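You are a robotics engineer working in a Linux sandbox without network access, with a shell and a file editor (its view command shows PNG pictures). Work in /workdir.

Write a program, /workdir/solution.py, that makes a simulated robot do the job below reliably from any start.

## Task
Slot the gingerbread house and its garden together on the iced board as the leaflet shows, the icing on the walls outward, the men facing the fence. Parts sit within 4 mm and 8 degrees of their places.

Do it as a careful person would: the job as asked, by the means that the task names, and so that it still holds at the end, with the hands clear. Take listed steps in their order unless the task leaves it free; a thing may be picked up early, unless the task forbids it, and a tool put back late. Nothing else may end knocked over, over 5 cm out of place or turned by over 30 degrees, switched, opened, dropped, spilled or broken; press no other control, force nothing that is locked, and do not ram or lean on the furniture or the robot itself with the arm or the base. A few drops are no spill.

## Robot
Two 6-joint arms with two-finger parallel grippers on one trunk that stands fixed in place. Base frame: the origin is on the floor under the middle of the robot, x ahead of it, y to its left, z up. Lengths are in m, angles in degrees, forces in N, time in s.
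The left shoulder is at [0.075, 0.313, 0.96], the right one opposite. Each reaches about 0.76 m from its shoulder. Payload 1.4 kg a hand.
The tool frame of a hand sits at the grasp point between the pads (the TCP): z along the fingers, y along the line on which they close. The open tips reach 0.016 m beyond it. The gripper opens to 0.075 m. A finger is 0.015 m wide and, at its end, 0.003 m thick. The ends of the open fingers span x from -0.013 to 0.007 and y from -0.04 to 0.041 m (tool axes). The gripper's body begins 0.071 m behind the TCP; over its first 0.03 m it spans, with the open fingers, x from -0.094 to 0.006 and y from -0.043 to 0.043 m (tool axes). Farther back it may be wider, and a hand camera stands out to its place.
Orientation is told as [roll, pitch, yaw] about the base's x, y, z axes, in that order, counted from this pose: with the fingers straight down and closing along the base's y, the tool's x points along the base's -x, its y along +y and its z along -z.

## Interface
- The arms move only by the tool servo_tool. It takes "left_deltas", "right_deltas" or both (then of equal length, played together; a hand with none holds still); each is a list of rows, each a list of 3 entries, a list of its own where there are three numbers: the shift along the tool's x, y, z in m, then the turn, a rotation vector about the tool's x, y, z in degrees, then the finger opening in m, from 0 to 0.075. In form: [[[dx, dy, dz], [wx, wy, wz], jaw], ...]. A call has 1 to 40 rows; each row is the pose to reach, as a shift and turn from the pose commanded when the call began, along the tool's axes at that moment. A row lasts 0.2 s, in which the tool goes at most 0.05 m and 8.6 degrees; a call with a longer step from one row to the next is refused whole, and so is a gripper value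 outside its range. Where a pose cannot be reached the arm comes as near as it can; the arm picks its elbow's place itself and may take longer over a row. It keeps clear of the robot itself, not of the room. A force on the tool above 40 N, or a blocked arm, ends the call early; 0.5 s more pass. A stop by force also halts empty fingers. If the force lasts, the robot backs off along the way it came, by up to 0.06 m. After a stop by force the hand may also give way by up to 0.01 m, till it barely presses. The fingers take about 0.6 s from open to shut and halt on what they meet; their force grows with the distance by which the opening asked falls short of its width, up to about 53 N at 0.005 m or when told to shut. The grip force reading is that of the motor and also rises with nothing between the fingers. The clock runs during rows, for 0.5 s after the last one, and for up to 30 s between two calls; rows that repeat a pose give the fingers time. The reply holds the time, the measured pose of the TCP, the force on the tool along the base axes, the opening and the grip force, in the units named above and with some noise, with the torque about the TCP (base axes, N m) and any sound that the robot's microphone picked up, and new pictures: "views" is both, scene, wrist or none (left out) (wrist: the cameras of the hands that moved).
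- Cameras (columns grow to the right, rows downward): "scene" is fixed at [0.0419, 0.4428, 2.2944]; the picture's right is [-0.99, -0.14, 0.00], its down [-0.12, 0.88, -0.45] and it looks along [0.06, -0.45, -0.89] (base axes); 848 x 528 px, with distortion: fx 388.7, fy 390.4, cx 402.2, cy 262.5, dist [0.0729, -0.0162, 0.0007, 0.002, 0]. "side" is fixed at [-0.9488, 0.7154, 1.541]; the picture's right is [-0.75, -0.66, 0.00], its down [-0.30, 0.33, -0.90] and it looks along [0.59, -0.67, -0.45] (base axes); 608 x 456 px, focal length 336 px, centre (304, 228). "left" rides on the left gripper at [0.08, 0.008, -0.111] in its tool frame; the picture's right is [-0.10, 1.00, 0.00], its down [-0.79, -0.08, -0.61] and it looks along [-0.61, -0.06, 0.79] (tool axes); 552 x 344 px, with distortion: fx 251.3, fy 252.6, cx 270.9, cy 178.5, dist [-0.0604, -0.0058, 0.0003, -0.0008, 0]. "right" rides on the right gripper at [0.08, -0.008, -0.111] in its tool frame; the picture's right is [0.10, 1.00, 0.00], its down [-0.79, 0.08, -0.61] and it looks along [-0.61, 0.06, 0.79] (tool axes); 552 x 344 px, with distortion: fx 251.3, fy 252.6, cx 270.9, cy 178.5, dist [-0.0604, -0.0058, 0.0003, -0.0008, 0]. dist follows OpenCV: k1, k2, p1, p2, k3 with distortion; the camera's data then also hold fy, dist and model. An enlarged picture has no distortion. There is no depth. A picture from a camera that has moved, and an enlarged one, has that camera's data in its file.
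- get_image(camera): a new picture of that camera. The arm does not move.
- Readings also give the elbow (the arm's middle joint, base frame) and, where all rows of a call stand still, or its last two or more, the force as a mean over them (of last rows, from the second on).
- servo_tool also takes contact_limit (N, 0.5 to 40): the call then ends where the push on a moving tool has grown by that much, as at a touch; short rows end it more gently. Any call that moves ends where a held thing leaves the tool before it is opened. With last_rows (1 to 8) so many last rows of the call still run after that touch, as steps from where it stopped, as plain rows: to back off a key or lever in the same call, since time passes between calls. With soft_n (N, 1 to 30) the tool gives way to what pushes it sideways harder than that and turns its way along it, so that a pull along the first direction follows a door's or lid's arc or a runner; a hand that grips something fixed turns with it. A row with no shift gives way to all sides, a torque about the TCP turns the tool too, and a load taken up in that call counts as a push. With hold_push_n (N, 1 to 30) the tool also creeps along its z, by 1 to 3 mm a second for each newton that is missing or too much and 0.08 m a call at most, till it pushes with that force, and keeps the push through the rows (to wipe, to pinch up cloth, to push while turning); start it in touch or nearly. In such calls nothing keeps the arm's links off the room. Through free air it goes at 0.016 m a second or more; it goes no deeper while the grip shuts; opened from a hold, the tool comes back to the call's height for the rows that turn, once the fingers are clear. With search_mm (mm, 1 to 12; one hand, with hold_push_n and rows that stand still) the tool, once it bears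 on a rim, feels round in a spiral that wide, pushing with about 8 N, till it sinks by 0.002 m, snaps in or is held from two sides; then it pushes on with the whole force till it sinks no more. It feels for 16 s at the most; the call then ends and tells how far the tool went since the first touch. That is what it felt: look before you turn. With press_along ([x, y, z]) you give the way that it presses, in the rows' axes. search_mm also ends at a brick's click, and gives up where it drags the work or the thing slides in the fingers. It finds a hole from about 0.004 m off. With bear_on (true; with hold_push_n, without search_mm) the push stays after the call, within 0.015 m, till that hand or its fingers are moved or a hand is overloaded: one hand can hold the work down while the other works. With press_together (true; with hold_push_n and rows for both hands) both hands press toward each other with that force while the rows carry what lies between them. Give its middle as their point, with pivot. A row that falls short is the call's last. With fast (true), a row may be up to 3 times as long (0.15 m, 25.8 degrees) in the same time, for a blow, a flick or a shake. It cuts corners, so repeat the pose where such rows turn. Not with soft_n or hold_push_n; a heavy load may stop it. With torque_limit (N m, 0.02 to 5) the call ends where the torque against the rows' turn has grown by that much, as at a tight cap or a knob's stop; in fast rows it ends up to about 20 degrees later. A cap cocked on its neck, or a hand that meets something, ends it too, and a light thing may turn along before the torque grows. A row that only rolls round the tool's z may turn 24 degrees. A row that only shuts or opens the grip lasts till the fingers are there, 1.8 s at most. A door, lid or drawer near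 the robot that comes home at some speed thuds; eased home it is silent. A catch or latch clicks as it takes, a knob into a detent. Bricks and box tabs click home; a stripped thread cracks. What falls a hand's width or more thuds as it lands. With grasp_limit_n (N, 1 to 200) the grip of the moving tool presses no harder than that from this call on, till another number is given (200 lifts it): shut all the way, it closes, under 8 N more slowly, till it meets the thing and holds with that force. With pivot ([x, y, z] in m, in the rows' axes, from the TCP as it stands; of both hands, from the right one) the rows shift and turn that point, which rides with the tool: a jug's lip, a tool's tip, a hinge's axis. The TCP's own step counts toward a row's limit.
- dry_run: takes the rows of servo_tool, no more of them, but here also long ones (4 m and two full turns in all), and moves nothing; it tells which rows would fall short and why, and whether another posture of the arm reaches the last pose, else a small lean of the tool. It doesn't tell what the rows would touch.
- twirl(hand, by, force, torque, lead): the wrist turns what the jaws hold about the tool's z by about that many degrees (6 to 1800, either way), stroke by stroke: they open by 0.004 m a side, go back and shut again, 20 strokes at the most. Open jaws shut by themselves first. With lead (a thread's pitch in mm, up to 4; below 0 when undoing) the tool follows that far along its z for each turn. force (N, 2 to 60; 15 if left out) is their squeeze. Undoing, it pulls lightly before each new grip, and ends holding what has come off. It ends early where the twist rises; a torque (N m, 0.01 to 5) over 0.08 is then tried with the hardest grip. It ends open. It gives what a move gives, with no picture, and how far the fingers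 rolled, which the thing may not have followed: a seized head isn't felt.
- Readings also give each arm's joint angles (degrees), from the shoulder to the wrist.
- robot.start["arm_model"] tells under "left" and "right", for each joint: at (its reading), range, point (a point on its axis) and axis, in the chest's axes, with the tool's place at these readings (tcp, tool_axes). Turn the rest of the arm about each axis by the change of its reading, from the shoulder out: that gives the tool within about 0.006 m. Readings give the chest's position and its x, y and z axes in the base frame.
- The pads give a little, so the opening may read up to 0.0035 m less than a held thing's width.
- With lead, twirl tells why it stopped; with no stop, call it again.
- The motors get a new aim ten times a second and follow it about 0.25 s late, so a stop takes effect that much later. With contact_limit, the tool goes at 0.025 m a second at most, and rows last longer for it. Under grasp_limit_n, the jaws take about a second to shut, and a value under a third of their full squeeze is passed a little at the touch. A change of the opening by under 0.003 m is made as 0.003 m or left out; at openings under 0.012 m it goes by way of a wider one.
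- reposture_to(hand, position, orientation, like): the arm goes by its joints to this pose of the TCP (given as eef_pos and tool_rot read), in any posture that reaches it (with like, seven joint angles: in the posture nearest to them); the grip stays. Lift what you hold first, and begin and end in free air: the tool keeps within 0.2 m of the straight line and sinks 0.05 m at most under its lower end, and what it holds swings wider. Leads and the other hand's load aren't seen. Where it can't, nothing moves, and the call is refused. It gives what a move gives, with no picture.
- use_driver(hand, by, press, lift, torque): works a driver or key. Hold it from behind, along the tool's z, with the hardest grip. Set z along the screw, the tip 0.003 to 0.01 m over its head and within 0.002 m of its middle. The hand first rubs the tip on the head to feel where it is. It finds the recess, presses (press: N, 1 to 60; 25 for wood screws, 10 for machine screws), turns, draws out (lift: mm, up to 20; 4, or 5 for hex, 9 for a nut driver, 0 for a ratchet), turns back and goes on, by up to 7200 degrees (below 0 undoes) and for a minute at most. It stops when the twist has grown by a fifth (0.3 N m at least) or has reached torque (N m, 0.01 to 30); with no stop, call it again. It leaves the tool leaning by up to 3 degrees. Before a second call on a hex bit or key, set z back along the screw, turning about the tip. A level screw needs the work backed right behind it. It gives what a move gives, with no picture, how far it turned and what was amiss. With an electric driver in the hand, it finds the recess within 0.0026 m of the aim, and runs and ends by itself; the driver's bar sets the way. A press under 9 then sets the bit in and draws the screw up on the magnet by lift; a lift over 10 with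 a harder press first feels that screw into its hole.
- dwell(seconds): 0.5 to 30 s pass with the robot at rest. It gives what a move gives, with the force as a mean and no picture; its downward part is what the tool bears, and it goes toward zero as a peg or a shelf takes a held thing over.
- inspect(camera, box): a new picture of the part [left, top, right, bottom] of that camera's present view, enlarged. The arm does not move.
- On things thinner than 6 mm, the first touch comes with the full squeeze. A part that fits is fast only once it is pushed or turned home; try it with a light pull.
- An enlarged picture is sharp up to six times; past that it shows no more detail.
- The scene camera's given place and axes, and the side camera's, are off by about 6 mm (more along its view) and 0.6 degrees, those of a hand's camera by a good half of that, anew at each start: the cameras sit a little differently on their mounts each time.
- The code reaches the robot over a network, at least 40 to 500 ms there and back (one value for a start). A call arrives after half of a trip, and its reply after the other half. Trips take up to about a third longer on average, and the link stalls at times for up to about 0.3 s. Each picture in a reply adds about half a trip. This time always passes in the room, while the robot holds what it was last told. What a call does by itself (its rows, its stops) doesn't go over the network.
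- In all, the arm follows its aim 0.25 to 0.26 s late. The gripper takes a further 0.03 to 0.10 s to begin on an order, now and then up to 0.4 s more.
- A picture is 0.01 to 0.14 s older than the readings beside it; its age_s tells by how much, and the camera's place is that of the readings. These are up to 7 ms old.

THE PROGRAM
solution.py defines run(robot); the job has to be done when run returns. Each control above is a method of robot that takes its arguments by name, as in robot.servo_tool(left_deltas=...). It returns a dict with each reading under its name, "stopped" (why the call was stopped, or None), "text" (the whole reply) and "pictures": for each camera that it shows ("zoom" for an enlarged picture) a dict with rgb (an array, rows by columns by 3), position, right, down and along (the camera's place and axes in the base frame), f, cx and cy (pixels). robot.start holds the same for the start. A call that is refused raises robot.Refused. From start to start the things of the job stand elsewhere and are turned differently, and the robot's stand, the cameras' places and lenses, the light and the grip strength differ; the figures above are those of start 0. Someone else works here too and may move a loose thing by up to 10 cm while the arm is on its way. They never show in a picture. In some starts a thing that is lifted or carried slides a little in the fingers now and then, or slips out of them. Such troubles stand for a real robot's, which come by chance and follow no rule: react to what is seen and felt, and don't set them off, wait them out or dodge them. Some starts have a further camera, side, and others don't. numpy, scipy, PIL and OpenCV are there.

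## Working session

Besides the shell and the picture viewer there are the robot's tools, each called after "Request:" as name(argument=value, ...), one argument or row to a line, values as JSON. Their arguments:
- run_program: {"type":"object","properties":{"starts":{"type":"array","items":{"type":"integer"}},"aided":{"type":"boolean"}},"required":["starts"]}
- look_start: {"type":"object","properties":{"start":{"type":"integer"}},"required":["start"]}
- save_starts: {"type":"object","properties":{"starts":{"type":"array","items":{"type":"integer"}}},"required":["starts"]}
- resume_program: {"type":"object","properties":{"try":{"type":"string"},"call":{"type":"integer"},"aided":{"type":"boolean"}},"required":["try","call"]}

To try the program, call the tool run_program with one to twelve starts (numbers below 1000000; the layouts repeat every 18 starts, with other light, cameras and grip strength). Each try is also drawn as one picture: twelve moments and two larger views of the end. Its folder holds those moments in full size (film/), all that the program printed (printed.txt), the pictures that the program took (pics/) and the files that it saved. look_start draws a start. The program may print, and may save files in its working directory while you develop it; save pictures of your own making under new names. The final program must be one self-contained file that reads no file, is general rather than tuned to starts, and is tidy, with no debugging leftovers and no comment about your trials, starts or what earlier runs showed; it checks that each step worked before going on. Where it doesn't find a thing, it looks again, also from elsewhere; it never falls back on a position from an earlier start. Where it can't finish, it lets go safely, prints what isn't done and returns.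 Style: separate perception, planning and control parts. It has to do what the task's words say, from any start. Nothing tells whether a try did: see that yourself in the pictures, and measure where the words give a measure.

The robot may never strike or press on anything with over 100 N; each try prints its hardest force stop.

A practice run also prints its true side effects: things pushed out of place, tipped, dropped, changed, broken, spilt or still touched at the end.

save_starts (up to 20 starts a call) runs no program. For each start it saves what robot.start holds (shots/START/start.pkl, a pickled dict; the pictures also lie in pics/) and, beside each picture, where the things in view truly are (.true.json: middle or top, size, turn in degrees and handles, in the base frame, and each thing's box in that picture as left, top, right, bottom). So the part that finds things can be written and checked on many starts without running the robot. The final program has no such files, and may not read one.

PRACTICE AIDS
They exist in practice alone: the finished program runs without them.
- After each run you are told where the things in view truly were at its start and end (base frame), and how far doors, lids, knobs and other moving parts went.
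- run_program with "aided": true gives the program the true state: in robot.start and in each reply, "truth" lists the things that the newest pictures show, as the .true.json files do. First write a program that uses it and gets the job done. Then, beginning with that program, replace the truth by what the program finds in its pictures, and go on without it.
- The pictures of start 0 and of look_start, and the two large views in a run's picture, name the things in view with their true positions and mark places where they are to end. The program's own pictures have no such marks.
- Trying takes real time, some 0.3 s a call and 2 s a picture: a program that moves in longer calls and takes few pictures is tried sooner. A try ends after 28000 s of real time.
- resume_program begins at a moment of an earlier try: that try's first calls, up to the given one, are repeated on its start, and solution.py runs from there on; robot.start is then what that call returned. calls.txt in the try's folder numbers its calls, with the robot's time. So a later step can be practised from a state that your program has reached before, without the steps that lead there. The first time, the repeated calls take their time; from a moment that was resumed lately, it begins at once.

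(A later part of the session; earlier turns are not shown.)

```bash
cd /workdir && cat src/g_job.py
```

```text
# ======================================================================================
# The job
# ======================================================================================

class Builder:
    def __init__(self, robot):
        self.arms = {name: Arm(robot, name) for name in SIDES}
        self.world = World(self.arms)
        self.eyes, self.planner = Eyes(robot, self.world), Planner(self.world)
        self.parked, self.attempts = set(), dict.fromkeys(self.world.parts, 0)

    # ---- moving about ----

    def other(self, arm):
        return next(each for each in self.arms.values() if each is not arm)

    def move(self, arm, joints):
        self.parked.discard(arm)
        arm.back_out()
        arm.follow(self.planner.route(arm, arm.within_range(joints)))

    def park(self, arm):
        if arm not in self.parked:
            self.move(arm, arm.solve(pose(0.3, 0.42 * arm.side, ARM_BASE[2]) @ FINGERS_DOWN))
            self.parked.add(arm)

    def travel(self, arm, joints):
        """Take an arm to joint angles, once the other arm is out of its way."""
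        self.park(self.other(arm))
        self.move(arm, joints)

    def recover(self):
        """After a setback: note what has left the fingers, open them if they hold no part, and back out."""
        for arm in self.arms.values():
            if arm.jaw == 0:
                arm.rest()
            if arm.load is not None and not arm.grips(arm.load.kind.width):
                self.lose(arm.load)
                arm.load = None
            if arm.load is None and arm.jaw == 0:
                arm.set_jaw(max(arm.opening + 0.006, 0.016))
            arm.back_out()

    @staticmethod
    def lose(part):
        """All that is known of a part now is where it was last."""
        part.hang_on(None)
        part.found, part.seat, part.lost_at = False, None, part.middle

    def persist(self, what, step, tries):
        """Do a step, and after a setback do it again. Returns whether it has worked."""
        for number in range(tries + 1):
            try:
                if number:
                    self.recover()
                if number < tries:
                    step()
                    return True
            except Setback as setback:
                print(f"{what}: {setback}")
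        return False

    # ---- finding things ----

    def look_for(self, arm, points, distance, found, tries=4, **wishes):
        """Look at points from one side after another, till `found()` is true of the picture."""
        used = []
        for _ in range(tries):
            self.park(self.other(arm))
            self.move(arm, self.planner.choose_view(arm, self.eyes.latest[arm], points, distance, used=used, **wishes))
            used.append(arm.camera.world[:3, 3])
            self.eyes.picture(arm)
            if found():
                return True
        return False

    def find_slab(self, arm, slab, reach=0.135, turn=36 * DEG):
        eyes, points = self.eyes, apply(slab.world, slab.shape.sparse)
        if not self.look_for(arm, points, 0.36, lambda: (slab.found and eyes.track(arm, slab))
                             or eyes.find(arm, slab, reach, turn)):
            raise Setback(f"the {slab.name} is nowhere to be seen")

    def find_loose(self, part):
        """Find a part that lies about: where it was last, on or about its rack, or in front of the board."""
        arm, world, eyes = self.arms[part.hand], self.world, self.eyes
        rack = world.racks[part.hand]
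        front = apply(rack.world, np.array([45 * arm.side, -170, 0]) * MM)
        between = np.mean([apply(each.world, np.array([0, -190, 0]) * MM) for each in world.racks.values()], axis=0)
        for centre in (front, between) if part.lost_at is None else (part.lost_at, front, between):
            centre = np.r_[centre[:2], world.floor(centre)]
            slab = min((each for each in world.slabs if each.found),
                       key=lambda each: each.shape.distance(apply(inverse(each.world), centre[None]))[0])

            def found():
                eyes.track(arm, slab)
                return eyes.find_loose(arm, part, centre, 0.19)
            if self.look_for(arm, centre + box_points((-0.12, -0.15, 0), (0.12, 0.15, 0), 0.04), 0.34, found, 2):
                return
        raise Setback(f"the {part.name} is nowhere to be seen")

    def survey(self):
        world, eyes, board = self.world, self.eyes, self.world.board
        board.local = pose(0.43, 0, world.table + board.height)
        for arm in self.arms.values():
            eyes.calibrate(arm)
            if eyes.find(arm, board, *((0.06, 12 * DEG) if board.found else (0.18, np.pi))):
                eyes.balance_on_board(arm)
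        for hand, arm in self.arms.items():
            self.find_slab(arm, board, 0.18, np.pi)
            eyes.balance_on_board(arm)
            rack = world.racks[hand]
            rack.local = pose(0.53, 0.35 * arm.side, world.table + rack.height, -90 * DEG)
            self.find_slab(arm, rack, 0.15)
            for part in world.parts:
                if part.hand == hand and part.lies:
                    if not eyes.find_loose(arm, part, apply(rack.world, np.array([45 * arm.side, -170, 0]) * MM), 0.19):
                        self.persist(part.name, lambda: self.find_loose(part), 2)
        world.note_extent()

    def approach(self, arm, slab, target, above):
        """Go to a height over the pose `target()` and look at the slab. Returns if that pose is still the same."""
        before = target()
        self.travel(arm, arm.solve(shifted(before, UP * (above + 0.02))))
        if slab is not None and not self.eyes.locate(arm, slab):
            self.find_slab(arm, slab)
            self.travel(arm, arm.solve(shifted(target(), UP * (above + 0.02))))
        return np.abs(gap(before, target()) / spread(25, 8)).max() < 1

    @staticmethod
    def reach_in(arm, target, above, play):
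        """Come down on a pose from straight above, with the finger tips within `play` of their way."""
        tips = np.array([[0, 0, 0.01]])
        arm.line(shifted(target, UP * above))
        arm.settle(shifted(target, UP * above), tips, play)
        arm.way_out = shifted(target, UP * above)
        for height in (above / 2, 0):
            arm.line(shifted(target, UP * height), pace=0.007)
            if arm.tool.world[2, 3] > target[2, 3] + height + 0.005:
                raise Setback("the fingers have met something")
        arm.settle(target, tips, 0.0018)

    # ---- sliding the board and the racks ----

    def slide(self, slab, way):
        """Pinch a slab and slide it along a way, or as far along it as one grip reaches."""
        for part in self.planner.in_the_way(slab, self.planner.stages(slab, way)):
            self.persist(part.name, lambda: self.stow(part), 2)
        arm, grip, width, opening, count = self.planner.choose_handle(slab, self.planner.stages(slab, way))
        arm.jaw = opening
        if not self.approach(arm, slab, lambda: slab.world @ grip, 0.035):
            raise Setback(f"the {slab.name} has been moved")
        self.reach_in(arm, slab.world @ grip, 0.035, (opening - width) / 3)
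        arm.pinch(width, SLAB_GRIP_FORCE if width > THICK * MM else 18)
        grip = inverse(slab.world) @ arm.tool.world
        try:
            arm.drag(self.planner.stages(slab, way)[1:count] @ grip)
        finally:
            now = arm.tool.world @ inverse(grip)
            slab.local = pose(*now[:2, 3], slab.world[2, 3], yaw_of(now))
            self.world.estimator.loosen(slab, 0.01, 4 * DEG)
        arm.set_jaw(opening)
        arm.way_out = shifted(arm.tool.world, UP * 0.055)
        arm.back_out()
        if not self.eyes.locate(arm, slab):
            self.find_slab(arm, slab)

    def arrange(self, slab, slack=0.022):
        """Slide a slab to where the arms reach all of it."""
        for _ in range(3):
            way = self.planner.working_place(slab, slack)
            if way is not None:
                self.slide(slab, way)

    def restore(self, rack):
        """Slide a rack back to where it lay."""
        for _ in range(3):
            short = rack.lay_at[0, 3] - rack.world[0, 3]
            if short > 0.022:
                self.slide(rack, [shifted(rack.world, [short, 0, 0])])

    # ---- one part ----

    def grasp(self, arm, part, slab, place):
        """Pinch a part where it is, with a grip that suits a place on a slab. Returns that place as it suits."""
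        eyes, kind = self.eyes, part.kind
        choice = self.planner.choose_grip(arm, part, slab.world @ place @ kind.turns)
        if choice is None:
            raise Setback("no grip reaches it")
        _, grip, goal, arm.jaw = choice
        goal, above = inverse(slab.world) @ goal, self.planner.reach_down(part)
        if not self.approach(arm, part.parent, lambda: part.world @ grip, above):
            raise Setback("it has been moved")
        if part.parent is None:
            eyes.picture(arm)
        if not (eyes.refit_loose(arm, part, part.world) if part.seat is None else eyes.refit_seated(arm, part)):
            if part.seat is None or not self.examine(part):
                self.lose(part)
                raise Setback("it is not where it was")
            self.approach(arm, part.parent, lambda: part.world @ grip, above)
        target = part.world @ grip
        self.reach_in(arm, target, above, (arm.jaw - kind.width) / 4)
        arm.pinch(kind.width, kind.squeeze)
        off = gap(target, arm.tool.world) * [1, 0, 1, 0, 1, 0]
        lift = part.world[:3, 2] * (kind.rise + 0.01) if part.parent is self.world.board else UP * 0.045
        arm.load, arm.hold.local, part.seat = part, np.eye(4), None
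        part.parent, part.local = arm.hold, inverse(grip @ from_step(off))
        arm.way_out = shifted(arm.tool.world, lift)
        return goal

    def watch(self, arm, part, later):
        """Bring the other hand's camera to where it sees the held part from the side, clear of the holding hand
        now and at a later pose. Returns that arm, or None if there is no such place."""
        watcher, points = self.other(arm), apply(part.world, part.shape.sparse[::3])
        try:
            watcher.jaw = WIDE_OPEN
            self.move(watcher, self.planner.choose_view(
                watcher, self.eyes.latest[watcher], points, 0.28, arm.tool.world[:3, 1],
                avoid=[Body("hand", GRIPPER, later)], backdrop=self.world.board))
        except Setback:
            return None
        return watcher

    def align(self, arm, watcher, slab):
        if not self.eyes.align(arm, watcher, arm.load, slab):
            self.find_slab(self.other(arm), slab)
            raise Setback(f"the {slab.name} was out of sight")

    def bring_over(self, seating):
        """Bring a held part over its place, and see how it sits in the fingers. The other hand's camera sees that
        best: at the place itself if the part faces it there, or else on the way. Returns that arm if it stays."""
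        arm, part, board = seating.arm, seating.part, self.world.board
        height = part.kind.rise + 0.008
        faces = seating.slab is board and abs(seating.tool(0)[1, 1]) > 0.7
        if not faces:
            self.travel(arm, self.planner.choose_showing(arm))
            self.align(arm, self.watch(arm, part, arm.tool.world), board)
        seating.slant = self.planner.choose_slant(seating, self.attempts[part])
        self.attempts[part] += 1
        self.travel(arm, arm.solve(seating.start(height)))
        watcher = self.watch(arm, part, seating.tool(0)) if faces else None
        self.align(arm, watcher, seating.slab)
        if np.linalg.norm(gap(arm.tool.world, seating.start(height))[:3]) > 0.03:
            raise Setback(f"the {seating.slab.name} has been moved")
        return watcher

    def insert(self, arm, part, slab, goal):
        """Work a held part into a place on a slab and let go of it. Returns the arm that watches, if any."""
        seating = Seating(arm, part, slab, goal)
        watcher = self.bring_over(seating)
        if slab is self.world.board:
            seating.goal = shifted(goal, part.follows())
        arm.way_out = shifted(seating.start(part.kind.rise), UP * 0.005)
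        if not seating.work_home():
            raise Setback("it does not go in")
        self.let_go(seating, goal)
        return watcher

    def let_go(self, seating, goal):
        arm, part = seating.arm, seating.part
        seating.set_straight(goal)
        arm.set_jaw(part.kind.width + RELEASE)
        arm.load, part.parent, part.local, part.seat = None, seating.slab, goal, goal
        arm.way_out = shifted(arm.tool.world, part.world[:3, 2] * (self.planner.reach_down(part) + 0.015))
        arm.back_out()

    def examine(self, part, watcher=None):
        """Look how a part sits in its seat: in the watching arm's latest picture, and from other sides unless
        that shows it sitting well. Returns whether it is there at all."""
        eyes, arm, seen = self.eyes, self.arms[part.hand], []

        def sits(viewer):
            seen.append((eyes.examine(viewer, part), part.local))
            return seen[-1][0] > LIKELY and part.sits()
        if not (watcher is not None and sits(watcher)):
            if not self.look_for(arm, apply(part.world, part.shape.sparse[::3]), 0.24,
                                 lambda: eyes.track(arm, part.parent) and sits(arm), 2,
                                 along=part.world[:3, 2 if part.lies else 1], backdrop=part.parent):
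                if not seen:
                    self.find_slab(arm, part.parent)
                    raise Setback(f"the {part.parent.name} was out of sight")
                score, part.local = max(seen, key=lambda each: each[0])
                return score > DOUBTFUL
        return True

    def verify(self, part, watcher=None):
        """See that a part is down in its seat, and set it straight if it leans or has shifted there."""
        for last in (False, False, True):
            if not self.examine(part, watcher):
                self.lose(part)
                raise Setback("it is not in its place")
            if not part.is_down():
                raise Setback("it is not down in its place")
            if part.sits() or last:
                return
            arm, watcher = self.arms[part.hand], None
            goal = self.grasp(arm, part, self.world.board, part.seat)
            self.let_go(Seating(arm, part, self.world.board, goal), goal)

    def carry(self, part, slab, place):
        """Take a part, unless it is in the hand already, and put it in a place on a slab.
        Returns the arm that watches, if any."""
        arm = self.arms[part.hand]
        if arm.load is part:
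            goal = self.planner.nearest_goal(arm, part, slab, place)
        else:
            if not part.found:
                self.find_loose(part)
            goal = self.grasp(arm, part, slab, place)
        return self.insert(arm, part, slab, goal)

    def stow(self, part):
        self.carry(part, self.world.racks[part.hand], part.home)
        if part.lies:
            part.seat = None

    def fit(self, part):
        """Put a part in its place on the board, and see that it and the parts under it stand straight."""
        world, watcher = self.world, None
        if not (part.fitted and part.is_down()):
            for slab in (world.racks[part.hand], world.board) if self.arms[part.hand].load is None else ():
                self.persist(slab.name, lambda: self.arrange(slab, 0.04), 2)
            watcher = self.carry(part, world.board, part.goal)
        if watcher is not None and not self.eyes.locate(watcher, world.board):
            watcher = None
        self.verify(part, watcher)
        for support in part.rests_on if not part.lies else ():
            self.persist(support.name, lambda: self.verify(support, None if watcher in self.parked else watcher), 1)

    # ---- the whole ----

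    def build(self):
        world = self.world
        self.survey()
        for slab in world.slabs[::-1]:
            self.persist(slab.name, lambda: self.arrange(slab), 5)
        for part in world.parts:
            if not self.persist(part.name, lambda: self.fit(part), 7):
                break
        for rack in world.racks.values():
            self.persist(rack.name, lambda: self.restore(rack), 3)
        for arm in self.arms.values():
            self.park(arm)


def run(robot):
    Builder(robot).build()
```

```bash
cd /workdir && cat src/f_control.py
```

```text
# ======================================================================================
# Control
# ======================================================================================

FRICTION = np.array([0.38, 0.79, 0.9, 0.74, 0.65, 0.68]) * DEG
SAG = np.array([0, 0.11, 0.14, 0.04, 0, 0]) * DEG
BACKLASH = np.array([0.16, 0.07, 0.03, 0.08, 0.1, 0.1]) * DEG
STIFFNESS = np.array([80, 80, 80, 10, 10, 10])
TOUCH_FORCE, SLAB_GRIP_FORCE = 7, 50


def friction(joints):
    """By how much each joint trails its command; the shoulder and the wrist do more so as they bear more."""
    upper_arm, hand = np.sin(joints[1]), np.sin(joints[1:4].sum())
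    return FRICTION + np.array([0, 0.83 * upper_arm + 0.18 * hand, 0, 0.4 * hand, 0, 0]) * DEG


class Arm:
    """One arm. Goals are true poses of the tool; joint offsets, backlash and friction are allowed for here."""

    def __init__(self, robot, name):
        self.robot, self.name, self.side = robot, name, SIDES[name]
        self.tool = Body(name + " hand", GRIPPER)
        self.camera = Body("camera", None, CAMERA_MOUNTS[name], self.tool)
        self.hold = Body("hold", None, None, self.tool)
        self.offsets, self.residual = np.zeros(6), np.eye(4)
        self.play = np.zeros(6)
        self.lag = np.zeros((2, 6))
        self.motors = joint_angles(self.side, self._reported(robot.start))
        self.command, self.jaw, self.squeeze = None, WIDE_OPEN, TOUCH_FORCE
        self.load = self.way_out = None
        self.read(robot.start)

    @property
    def links(self):
        return self.motors - self.play

    @property
    def joints(self):
        return self.links + self.offsets

    def _reported(self, reply):
        roll, pitch, yaw = np.array(reply[self.name + "_tool_rot"]) * DEG
        return pose(*reply[self.name + "_eef_pos"], yaw, pitch, roll) @ FINGERS_DOWN

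    def _turn_motors(self, motors):
        self.play = np.clip(self.play + motors - self.motors, -BACKLASH, BACKLASH)
        self.motors = motors

    def read(self, reply):
        self._turn_motors(joint_angles(self.side, self._reported(reply)))
        self.opening = reply[self.name + "_grip_width"]
        self.reckon()

    def reckon(self):
        """Set the tool's pose from the joints and from what the last picture showed."""
        self.tool.local = tool_pose(self.side, self.joints) @ self.residual

    def correct(self, T):
        """A picture shows that the tool is at this pose."""
        self.residual = inverse(tool_pose(self.side, self.joints)) @ T
        self.reckon()

    def solve(self, T):
        """Joint angles for one pose of the tool or for an array of them."""
        return joint_angles(self.side, T @ inverse(self.residual))

    def margin(self, joints):
        """Degrees by which the joints keep off their stops, or as much as the hand's room from the trunk is worth."""
        motors = joints - self.offsets
        return np.min([joint_margin(motors), joint_margin(joints) + 3, trunk_room(self.side, motors) * 650 - 4], axis=0)

    def within_range(self, joints):
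        return np.clip(joints, *(JOINT_RANGE + [3 * DEG, -3 * DEG] + self.offsets[:, None]).T)

    def _take_command(self):
        """Rows count from the commanded pose, so make that known: command the pose at which the arm is."""
        self.command = self.motors - SAG
        T = tool_pose(self.side, self.command)
        angles = Rotation.from_matrix((T @ FINGERS_DOWN)[:3, :3]).as_euler("xyz", degrees=True)
        try:
            self.read(self.robot.reposture_to(hand=self.name, position=T[:3, 3].tolist(), orientation=angles.tolist()))
        except self.robot.Refused:
            pass

    def _send(self, commands):
        """Play joint commands, a row each, or more rows where a step is too long for one."""
        if self.command is None:
            self._take_command()
        rows = [self.command]
        for command in np.clip(commands, *(JOINT_RANGE + [0.5 * DEG, -0.5 * DEG]).T):
            step = gap(*tool_pose(self.side, np.array([rows[-1], command])))
            count = 1 + int(max(np.linalg.norm(step[:3]) / 0.044, np.linalg.norm(step[3:]) / (7.6 * DEG)))
            rows += list(np.linspace(rows[-1], command, count + 1)[1:])
        for first in range(1, len(rows), 40):
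            origin, *poses = tool_pose(self.side, np.array(rows[first - 1:first + 40]))
            deltas = [[step[:3].tolist(), (step[3:] / DEG).tolist(), self.jaw]
                      for step in (gap(origin, T) for T in poses)]
            reply = self.robot.servo_tool(**{self.name + "_deltas": deltas}, views="none", grasp_limit_n=self.squeeze)
            if reply["stopped"] or "short" in reply["text"]:
                self.command = None
                self.read(reply)
                raise Setback(f"the {self.name} arm stopped ({reply['stopped'] or 'it fell short'})")
        self.command = rows[-1]
        return reply

    def follow(self, path):
        """Pass through joint angles, a row each. Returns the way (-1 to 1) in which each joint turned last."""
        way, last, motors, commands = np.zeros(6), self.joints, [], []
        for joints in path:
            way = np.clip(way + (joints - last) / (0.1 * DEG), -1, 1)
            motors.append(joints - self.offsets + BACKLASH * way + self.play * (1 - np.abs(way)))
            band = friction(joints) + (self.lag[1] - self.lag[0]) / 2
            commands.append(motors[-1] - SAG + self.lag.mean(0) + way * band)
            last = joints
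        reply = self._send(commands + commands[-1:])
        for passed in motors[:-2]:
            self._turn_motors(passed)
        self.read(reply)
        return way

    def line(self, *goals, pace=0.012):
        """Go straight from goal to goal, `pace` metres in a row."""
        poses = [self.tool.world]
        for goal in goals:
            start = poses[-1]
            step = gap(start, goal)
            count = 1 + int(max(np.linalg.norm(step[:3]), np.linalg.norm(step[3:]) * 0.12) / pace)
            poses += [start @ from_step(step * k / count) for k in range(1, count + 1)]
        return self.follow(self.within_range(self.solve(np.array(poses[1:]))))

    def settle(self, goal, points, tolerance, tries=2):
        """In free air, bring points that ride on the tool to their places at `goal`, learning the joints' lag."""
        for _ in range(tries):
            if np.linalg.norm(apply(goal, points) - apply(self.tool.world, points), axis=1).max() < tolerance:
                break
            way = self.line(goal)
            short = np.clip(self.solve(goal) - self.joints, -0.4 * DEG, 0.4 * DEG)
            self.lag = np.clip(self.lag + 0.25 * short * (way == [[-1], [1]]), -0.4 * DEG, 0.4 * DEG)

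    def push(self, point, steps):
        """Pass through (pose, force, rows): at each pose, press on with the force at a point that rides on the tool."""
        path = [self.joints]
        for T, force, rows in steps:
            joints, local = self.solve(T), force @ T[:3, :3]
            bend = np.r_[local, np.cross(point, local)] @ jacobian(self.side, joints) / STIFFNESS
            path += list(np.linspace(path[-1], joints + bend, rows + 1)[1:])
        self.follow(self.within_range(np.array(path[1:])))

    def drag(self, poses):
        """Take something that slides on the table through poses of the tool, pulling harder where it trails."""
        pull, limit = np.zeros(3), np.array([18, 18, 2.5])
        for number, T in enumerate([*poses, *[poses[-1]] * 5]):
            goal = self.solve(T)
            slopes = (np.kron(np.eye(2), T[:3, :3]) @ jacobian(self.side, goal))[[0, 1, 5]]
            self.follow(np.linspace(self.joints, goal, 5)[1:] + pull @ slopes / STIFFNESS)
            behind = slopes @ (goal - self.joints)
            if (np.abs(behind) > [0.06, 0.06, 30 * DEG]).any():
                raise Setback("it does not slide")
            if number >= len(poses) - 1 and (np.abs(behind) < [0.005, 0.005, 2 * DEG]).all():
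                break
            pull = np.clip(pull + 0.9 * np.linalg.solve(slopes / STIFFNESS @ slopes.T, behind), -limit, limit)

    def pinch(self, width, squeeze):
        """Shut the fingers softly on something of this width, and only then squeeze it."""
        self.set_jaw(0)
        if not self.grips(width):
            raise Setback(f"the fingers shut to {self.opening / MM:.0f} mm instead of {width / MM:.0f}")
        self.squeeze = squeeze
        self.read(self._send([self.command]))

    def grips(self, width):
        return -0.0045 < self.opening - width < 0.002

    def back_out(self):
        """Leave a tight place by the way that was kept for it."""
        if self.way_out is not None:
            way_out, self.way_out = self.way_out, None
            self.line(way_out, pace=0.007)

    def rest(self):
        """Stand still, pushing on nothing."""
        self.read(self._send([self.motors - SAG]))

    def set_jaw(self, opening):
        self.rest()
        self.jaw, self.squeeze = float(min(opening, WIDE_OPEN)), TOUCH_FORCE
        for _ in range(5):
            before = self.opening
            self.read(self._send([self.command]))
            if abs(self.opening - opening) < 0.002 or abs(self.opening - before) < 0.0005:
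                break


class Seating:
    """Works a held part down into its place. Heights, shifts and forces are in the axes of that place."""

    PRESS, NUDGE = 1.6, 1.8

    def __init__(self, arm, part, slab, goal):
        self.arm, self.part, self.slab, self.goal = arm, part, slab, goal
        self.slant, self.aim = Slant(), np.zeros(3)

    @property
    def held(self):
        return self.arm.hold.local @ self.part.local

    def tool(self, height, shift=0.0, turn=(0, 0, 0), corner=np.zeros(3)):
        """The tool's pose with the part so high over its place, shifted, and turned about a corner."""
        moved = from_step(np.r_[corner + self.aim + shift + height * UP, turn]) @ pose(*-corner)
        return self.slab.world @ self.goal @ moved @ inverse(self.held)

    def slanted(self, slant, height, share=1.0):
        return self.tool(height, -slant.setbacks.sum(0), slant.turn * share, slant.corner)

    def start(self, height):
        return self.slanted(self.slant, height)

    def offset(self):
        """How far the corner that goes first is from its place."""
        return apply(inverse(self.slab.world @ self.goal) @ self.part.world, self.slant.corner) - self.slant.corner

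    def height(self):
        return self.offset()[2]

    def push(self, steps):
        axes = (self.slab.world @ self.goal)[:3, :3]
        self.arm.push(apply(self.held, self.slant.corner), [(T, axes @ force, rows) for T, force, rows in steps])

    def sink(self, level, slant):
        """Go down step by step to a height. Returns False if the part sticks above it, also to a light press."""
        step, force = max(0.0045, self.part.kind.entry / 6), 0
        while self.height() > level + 0.002:
            before = self.height()
            height = max(before - (0.002 if force else step), level - 0.001)
            self.push([(self.slanted(slant, height), -force * UP, 2)])
            if before - self.height() > min(step, before - level) / 2:
                force = 0
            elif force:
                return False
            else:
                force = self.PRESS
        return True

    def hover(self):
        """Hold the part, slanted, just over its opening. Returns whether it gets there."""
        height, (low, high) = self.part.kind.entry + 0.005, self.part.shape.box
        self.arm.line(self.start(max(height, self.height() - 0.008)), pace=0.008)
        if not self.sink(height + 0.002, self.slant):
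            return False
        self.arm.settle(self.start(height), apply(self.held, box_points(low, [*high[:2], low[2]], 1)), 0.003)
        return True

    def enter(self):
        """Set the low corner into the opening, slide it up to the sides, and set the part upright.
        Returns whether it has gone in."""
        slant, level = self.slant, self.part.kind.entry
        shift, down = -slant.setbacks.sum(0), -self.PRESS * UP
        steps = [(self.start(level - 0.002), 0 * UP, 3), (self.start(level - 0.002), down / 2, 1)]
        for way, setback in zip(slant.ways, slant.setbacks):
            shift = shift + setback + way * MM
            T = self.tool(level - 0.0025, shift, slant.turn, slant.corner)
            steps += [(T, self.NUDGE * way + down / 2, 4), (T, self.NUDGE * way + down / 2, 1),
                      (T, 0.3 * self.NUDGE * way + down, 2)]
        upright = self.tool(level - 0.004, shift, corner=slant.corner)
        self.push(steps + [(upright, 0.3 * self.NUDGE * slant.ways.sum(0) + down, 4)])
        return self.height() < level - 0.002

    def work_home(self):
        """Bring the part in; where it sticks, lift it a little and try beside that spot. Returns if it is home."""
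        kind = self.part.kind
        for self.aim in kind.pecks:
            if self.height() < kind.entry - 0.009:
                self.arm.line(self.tool(self.height() + 0.006), pace=0.004)
            elif not self.hover():
                return False
            elif len(self.slant.ways) and not self.enter():
                continue
            self.sink(0, Slant())
            if self.height() < max(0.003, kind.entry / 5):
                return True
        return False

    def set_straight(self, goal):
        """Bring the top of a part that is home to where it belongs, and with it the parts that it rests on."""
        self.goal, self.aim, self.slant = goal, np.zeros(3), Slant()
        height = self.height()
        for _ in range(3):
            if np.linalg.norm((self.tool(self.height()) - self.arm.tool.world)[:3, 3]) < 0.0013:
                break
            self.arm.line(self.tool(height), pace=0.003)
```

```bash
cd /workdir && cat src/d_world.py
```

```text
class Estimator:
    """Kalman filter over the arms' joint offsets, the table's height, and the places of the board and the racks."""

    ARM_NOISE = spread(1.3, 0.25)

    def __init__(self, arms, slabs):
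        self.arms, self.slabs = arms, slabs
        self.rows = {arm: slice(1 + 6 * k, 7 + 6 * k) for k, arm in enumerate(arms)}
        self.rows.update({slab: slice(13 + 3 * k, 16 + 3 * k) for k, slab in enumerate(slabs)})
        self.state = np.r_[TABLE_HEIGHT, np.zeros(12 + 3 * len(slabs))]
        self.covariance = np.diag(np.r_[0.015, np.full(12, 3 * DEG), np.zeros(3 * len(slabs))] ** 2)

    @property
    def table(self):
        return self.state[0]

    def _slab_pose(self, state, slab):
        x, y, yaw = state[self.rows[slab]]
        return pose(x, y, state[0] + slab.height, yaw)

    def _expect(self, state, arm, slab):
        """The tool's pose in the slab's frame, and its slopes by the state."""
        poses = [inverse(self._slab_pose(trial, slab)) @ tool_pose(arm.side, arm.links + trial[self.rows[arm]])
                 for trial in np.vstack([state, state + 1e-5 * np.eye(len(state))])]
        return poses[0], np.array([gap(poses[0], T) for T in poses[1:]]).T / 1e-5

    def doubt(self, arm, slab):
        """Six standard deviations of the tool's pose relative to the slab."""
        slopes = self._expect(self.state, arm, slab)[1]
        return np.sqrt(np.diag(slopes @ self.covariance @ slopes.T) + self.ARM_NOISE ** 2)

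    def loosen(self, slab, shift, turn):
        """The slab is about where its body is now, but may have moved by so much more."""
        rows = self.rows[slab]
        self.state[rows] = *slab.local[:2, 3], yaw_of(slab.local)
        self.covariance[rows, rows] += np.diag([shift, shift, turn]) ** 2

    def update(self, arm, slab, covariance):
        """Take in the tool's pose relative to the slab, as a picture has just shown it."""
        seen = inverse(slab.world) @ arm.tool.world
        noise = covariance + np.diag(self.ARM_NOISE ** 2)
        state = self.state
        for number in range(4):
            expected, slopes = self._expect(state, arm, slab)
            surprise = gap(expected, seen) + slopes @ (state - self.state)
            weight = np.linalg.inv(slopes @ self.covariance @ slopes.T + noise)
            if number == 0 and surprise @ weight @ surprise > 22:
                self.loosen(slab, 0.03, 0.2)
                state = self.state
                continue
            gain = self.covariance @ slopes.T @ weight
            state = self.state + gain @ surprise
        self.state, self.covariance = state, self.covariance - gain @ slopes @ self.covariance
        for each in self.slabs:
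            each.local = self._slab_pose(state, each)
        for each in self.arms:
            each.offsets = state[self.rows[each]]
            each.reckon()
        arm.correct(slab.world @ seen)


class World:
    """What the robot knows of the things on the table."""

    def __init__(self, arms):
        self.arms = arms
        self.board = Slab("board", BOARD, 24, BOARD_HANDLES)
        self.racks = {hand: Slab(hand + " rack", RACKS[hand], 17, np.multiply(RACK_HANDLES, [side, 1, 1, 1]))
                      for hand, side in SIDES.items()}
        self.slabs = [self.board, *self.racks.values()]
        self.cradle = Body("cradle", CRADLE, None, self.racks["right"])
        self.parts = kit_parts()
        for part in self.parts:
            if part.seat is not None:
                part.parent, part.local = self.racks[part.hand], part.home
        self.estimator = Estimator(list(arms.values()), self.slabs)
        self.front, self.back, self.unseen = 0.3, 0.62, 0.15

    @property
    def table(self):
        return self.estimator.table

    def note_extent(self):
        """All things are found: the table is free between the fronts and the backs of the slabs, and a bit beyond."""
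        for slab in self.slabs:
            slab.lay_at = slab.world
        along = np.concatenate([apply(slab.world, slab.shape.sparse)[:, 0] for slab in self.slabs])
        self.front = min(apply(rack.world, rack.shape.sparse)[:, 0].min() for rack in self.racks.values())
        self.back, self.unseen = along.max() + 0.07, 0

    def scene(self):
        return [body for body in self.slabs + self.parts if body.found] + [arm.tool for arm in self.arms.values()]

    def group(self, slab):
        """The slab and the parts that sit in it."""
        return [slab, *(part for part in self.parts if part.parent is slab and part.seat is not None)]

    def support(self, point):
        """The slab under a point, or None."""
        return next((slab for slab in self.slabs if slab.found and slab.covers(point)), None)

    def floor(self, point):
        slab = self.support(point)
        return self.table + (slab.height if slab else 0)


SURE, LIKELY, DOUBTFUL = 0.8, 0.58, 0.4


class Eyes:
    """Takes pictures with the hands' cameras and brings the world up to date with them."""

    def __init__(self, robot, world):
        self.robot, self.world = robot, world
        self.balance = {arm: np.ones(3) for arm in world.arms.values()}
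        self.latest = {}

    def picture(self, arm):
        reply = self.robot.get_image(camera=arm.name)
        self.latest[arm] = self._develop(arm, reply["pictures"][arm.name])
        return self.latest[arm]

    def enlarged(self, arm, points):
        """An enlarged picture of the part of the view that holds the points."""
        whole = self.latest[arm]
        size, pixels = np.array([whole.width, whole.height]), whole.project(points)
        pixels = np.clip(pixels, 0, size)
        half = size * np.clip(((np.ptp(pixels, axis=0) + 30) / size).max(), 0.22, 0.6) / 2
        centre = np.clip((pixels.min(0) + pixels.max(0)) / 2, half, size - half)
        reply = self.robot.inspect(camera=arm.name, box=[int(v) for v in (*(centre - half), *(centre + half))])
        return self._develop(arm, reply["pictures"]["zoom"])

    def _develop(self, arm, data):
        picture = Picture(data, arm.camera, self.balance[arm])
        picture.block(arm.tool, arm.opening)
        return picture

    def calibrate(self, arm):
        """Find how the camera sits on the hand from the open fingers in the first picture."""
        picture = self.latest[arm] = Picture(self.robot.start["pictures"][arm.name], arm.camera)
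        fingers = [Body("finger", FINGERS[side], pose(y=side * arm.opening / 2), arm.tool) for side in (-1, 1)]
        free = {arm.camera: spread(np.array([2.2, 2.2, 5]), 0.2)}
        picture.block(arm.tool, None)
        start = Search(picture, arm.tool, fingers, fingers).refine(free, (3, 1.5))
        Fit([picture], fingers, free, fingers, start, reaches=(5, 3, 2, 2)).adopt()
        picture.block(arm.tool, arm.opening)

    def balance_on_board(self, arm):
        """Take the board's icing in the latest picture for white."""
        picture, grid = self.latest[arm], box_points((-0.1, -0.07, 0), (0.1, 0.07, 0), 0.01)
        pixels = picture.project(apply(self.world.board.world, grid))
        white = np.median(picture.sample(picture.rgb, pixels[picture.shows(pixels)][None])[0], axis=0)
        self.balance[arm] = self.balance[arm] * white.mean() / white

    def _fit_slab(self, arm, slab, doubt, sizes):
        """Fit the hand's pose to a slab and to what sits in it, after a rough search at these sizes."""
        picture, bodies = self.latest[arm], self.world.group(slab)
        scene, free = list({*self.world.scene(), *bodies}), {arm.tool: doubt}
        start = Search(picture, slab, bodies, scene, 240).refine(free, sizes) if sizes else ()
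        start = Fit([picture], bodies, free, scene, start, reaches=(8, 5)).poses
        free |= {part: part.kind.play / (1 if part.fitted else 2) for part in bodies[1:]}
        fit = Fit([picture], bodies, free, scene, start, reaches=(4, 3, 2, 2))
        fit.score = (fit.quality() + fit.quality(slab)) / 2
        return fit

    def _accept(self, arm, slab, fit):
        fit.adopt(arm.tool)
        self.world.estimator.update(arm, slab, fit.covariance[:6, :6])
        for body in self.world.group(slab):
            body.found = True

    def track(self, arm, slab):
        """Find a slab in the latest picture, near where it was. Returns whether it is there."""
        doubt, fits = self.world.estimator.doubt(arm, slab), []
        for factor, sizes in ((2, ()), (2, (6, 3)), (4, (12, 6, 3))):
            fits.append(self._fit_slab(arm, slab, factor * doubt, sizes))
            if fits[-1].score > SURE:
                break
        fit = best_of(fits)
        if fit.score > LIKELY:
            self._accept(arm, slab, fit)
        return fit.score > LIKELY

    def find(self, arm, slab, reach, turn):
        """Search the latest picture for a slab, so far from where it is thought to be and turned by so much."""
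        before, bodies, fits = slab.local, self.world.group(slab), {}
        turns = np.arange(-turn, turn + 1e-6, 12 * DEG)
        for slab.local in Search(self.latest[arm], slab, bodies, bodies).scan(reach, turns, 15 * MM, 4):
            fits[self._fit_slab(arm, slab, spread(20, 4), (12, 6, 3))] = slab.local
        fit = best_of(fits)
        if fit is None or fit.score < LIKELY + 0.05:
            slab.local = before
            return False
        slab.local = fits[fit]
        self.world.estimator.loosen(slab, 0.1, 0.5)
        self._accept(arm, slab, fit)
        return True

    def locate(self, arm, slab):
        """Take a picture and find a slab in it, also if it has been moved."""
        self.picture(arm)
        return self.track(arm, slab) or self.find(arm, slab, 0.135, 36 * DEG)

    def _fit_lying(self, pictures, part, frame, sizes):
        """Fit a part that hangs on a level frame at the height of what it lies on: flat, or else aslant."""
        scene, fits = list({*self.world.scene(), part}), []
        for free in (spread(np.array([10, 10, 1]), np.array([0.3, 0.3, 10])), spread(9, np.array([8, 8, 10]))):
            start = Search(pictures[0], frame, [part], scene).refine({frame: free}, sizes)
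            fits.append(Fit(pictures, [part], {frame: free}, scene, start))
            if fits[0].score > 0.9:
                break
        fits[0].score += 0.07
        return best_of(fits)

    def _level(self, x, y, yaw):
        return pose(x, y, self.world.floor(np.array([x, y, 0])), yaw)

    def _lay(self, part, found):
        """Take the best of the poses found for a part that lies about, if it is good. Returns whether it is."""
        fit = best_of(found)
        if fit is None or fit.score < LIKELY:
            return False
        part.parent, part.local, part.found, part.seat = None, found[fit], True, None
        part.hang_on(self.world.support(part.middle))
        return True

    def find_loose(self, arm, part, centre, reach):
        """Search the latest picture for a part that lies about. Returns whether it is there."""
        picture, before, frame, found = self.latest[arm], (part.parent, part.local), Body("frame"), []
        others = [other.middle for other in self.world.parts if other is not part and other.found]
        for lying in part.kind.lying:
            part.parent, part.local, frame.local = frame, lying, self._level(*centre[:2], 0)
            for T in Search(picture, frame, [part], [part]).scan(reach, part.kind.bearings, 7 * MM, 3):
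                frame.local = self._level(*T[:2, 3], yaw_of(T))
                fit = self._fit_lying([picture], part, frame, (6, 3))
                fit.adopt()
                if fit.score > DOUBTFUL and all(np.linalg.norm(part.middle - other) > 0.015 for other in others):
                    found.append((fit.score, part.world))
        part.parent, part.local = before
        return any(self.refit_loose(arm, part, T) for _, T in sorted(found, key=lambda each: -each[0])[:2])

    def refit_loose(self, arm, part, now):
        """Refine the pose of a part that lies about, from the latest picture and an enlarged one."""
        pictures = [self.enlarged(arm, apply(now, part.shape.sparse)), self.latest[arm]]
        before, frame = (part.parent, part.local), Body("frame")
        lying = max(part.kind.lying, key=lambda T: T[2, :3] @ now[2, :3])
        T = now @ inverse(lying)
        part.parent, part.local, frame.local = frame, lying, self._level(*T[:2, 3], yaw_of(T))
        fit = self._fit_lying(pictures, part, frame, (9, 6, 3))
        found = {fit: fit.poses[frame] @ lying}
        frame.local = T
        fit = Fit(pictures, [part], {frame: spread(6, 6)}, self.world.scene())
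        found[fit] = fit.poses[frame] @ lying
        part.parent, part.local = before
        return self._lay(part, found)

    def _fit_seated(self, pictures, part, free, stances):
        """The best fit of a part in its seat: from where it was, or else from one of some poses near the seat."""
        scene = self.world.scene()
        fits = [Fit(pictures, [part], {part: free}, scene, expected={part: part.seat}, reaches=(5, 3, 2, 2))]
        fits[0].score += 0.03
        for T in stances if fits[0].score < 0.9 else ():
            fits.append(Fit(pictures, [part], {part: free}, scene, {part: part.seat @ T}, {part: part.seat @ T},
                            (5, 3, 2, 2)))
        return best_of(fits)

    def refit_seated(self, arm, part):
        """Refine the pose of a part in its seat from the latest picture. Returns whether it is there."""
        fit = Fit([self.latest[arm]], [part], {part: part.kind.play}, self.world.scene())
        if fit.score > DOUBTFUL:
            fit.adopt()
        return fit.score > DOUBTFUL

    def examine(self, arm, part):
        """Look closely at a part in its seat, where it may also lean or stand too high. Returns how well it is seen."""
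        kind, pictures = part.kind, [self.latest[arm], self.enlarged(arm, apply(part.world, part.shape.sparse))]
        free = np.hypot(kind.play, spread(np.array([1, 1, 2]), 1.5) * (kind.play > 0))
        fit = self._fit_seated(pictures, part, free, [np.eye(4), *kind.leanings(), *kind.hangings()])
        if fit.score > DOUBTFUL:
            fit.adopt()
        return fit.score

    def align(self, arm, watcher, part, slab):
        """Find a slab and how the held part sits in the fingers, from its own hand and from the other one.
        Returns whether the slab is there."""
        viewers = [each for each in (watcher, arm) if each is not None]
        if not any([self.locate(each, slab) for each in viewers]):
            return False
        pictures, scene = [self.latest[each] for each in viewers], self.world.scene()
        slip = spread(np.array([0.3, 0.7, 0.3]), np.array([0.8, 0.3, 0.8]))
        if watcher is not None:
            pictures.insert(0, self.enlarged(watcher, apply(part.world, part.shape.sparse)))
            slip = spread(np.array([5, 0.7, 5]), np.array([1, 6, 1.5]))
        fits = [Fit(pictures, [part], {arm.hold: slip}, scene)]
        fits[0].score += 0.05
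        for factor, sizes in ((1, (5, 3)), (2.5, (9, 5, 3))) if watcher is not None else ():
            if best_of(fits).score < SURE:
                start = Search(pictures[0], arm.hold, [part], scene).refine({arm.hold: factor * slip}, sizes)
                fits.append(Fit(pictures, [part], {arm.hold: slip}, scene, start))
        seen, group = best_of(fits), self.world.group(slab)
        trusted = seen.score > DOUBTFUL
        for support in (each for each in part.rests_on if each in group):
            fit = self._fit_seated(pictures, support, support.kind.play, [np.eye(4), *support.kind.leanings()])
            if fit.score > DOUBTFUL:
                fit.adopt()
        free = {each.tool: self.world.estimator.doubt(each, slab) for each in viewers}
        free |= {arm.hold: slip * trusted} | {each: each.kind.play for each in group[1:]}
        fit = Fit(pictures, [part, *group] if trusted else group, free, scene, seen.poses if trusted else (),
                  reaches=(3, 2))
        fit.adopt(arm.hold, *(each for each in part.rests_on if each in group and fit.quality(each) > DOUBTFUL))
        for each in viewers:
            each.correct(fit.poses[each.tool])
        return True
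```

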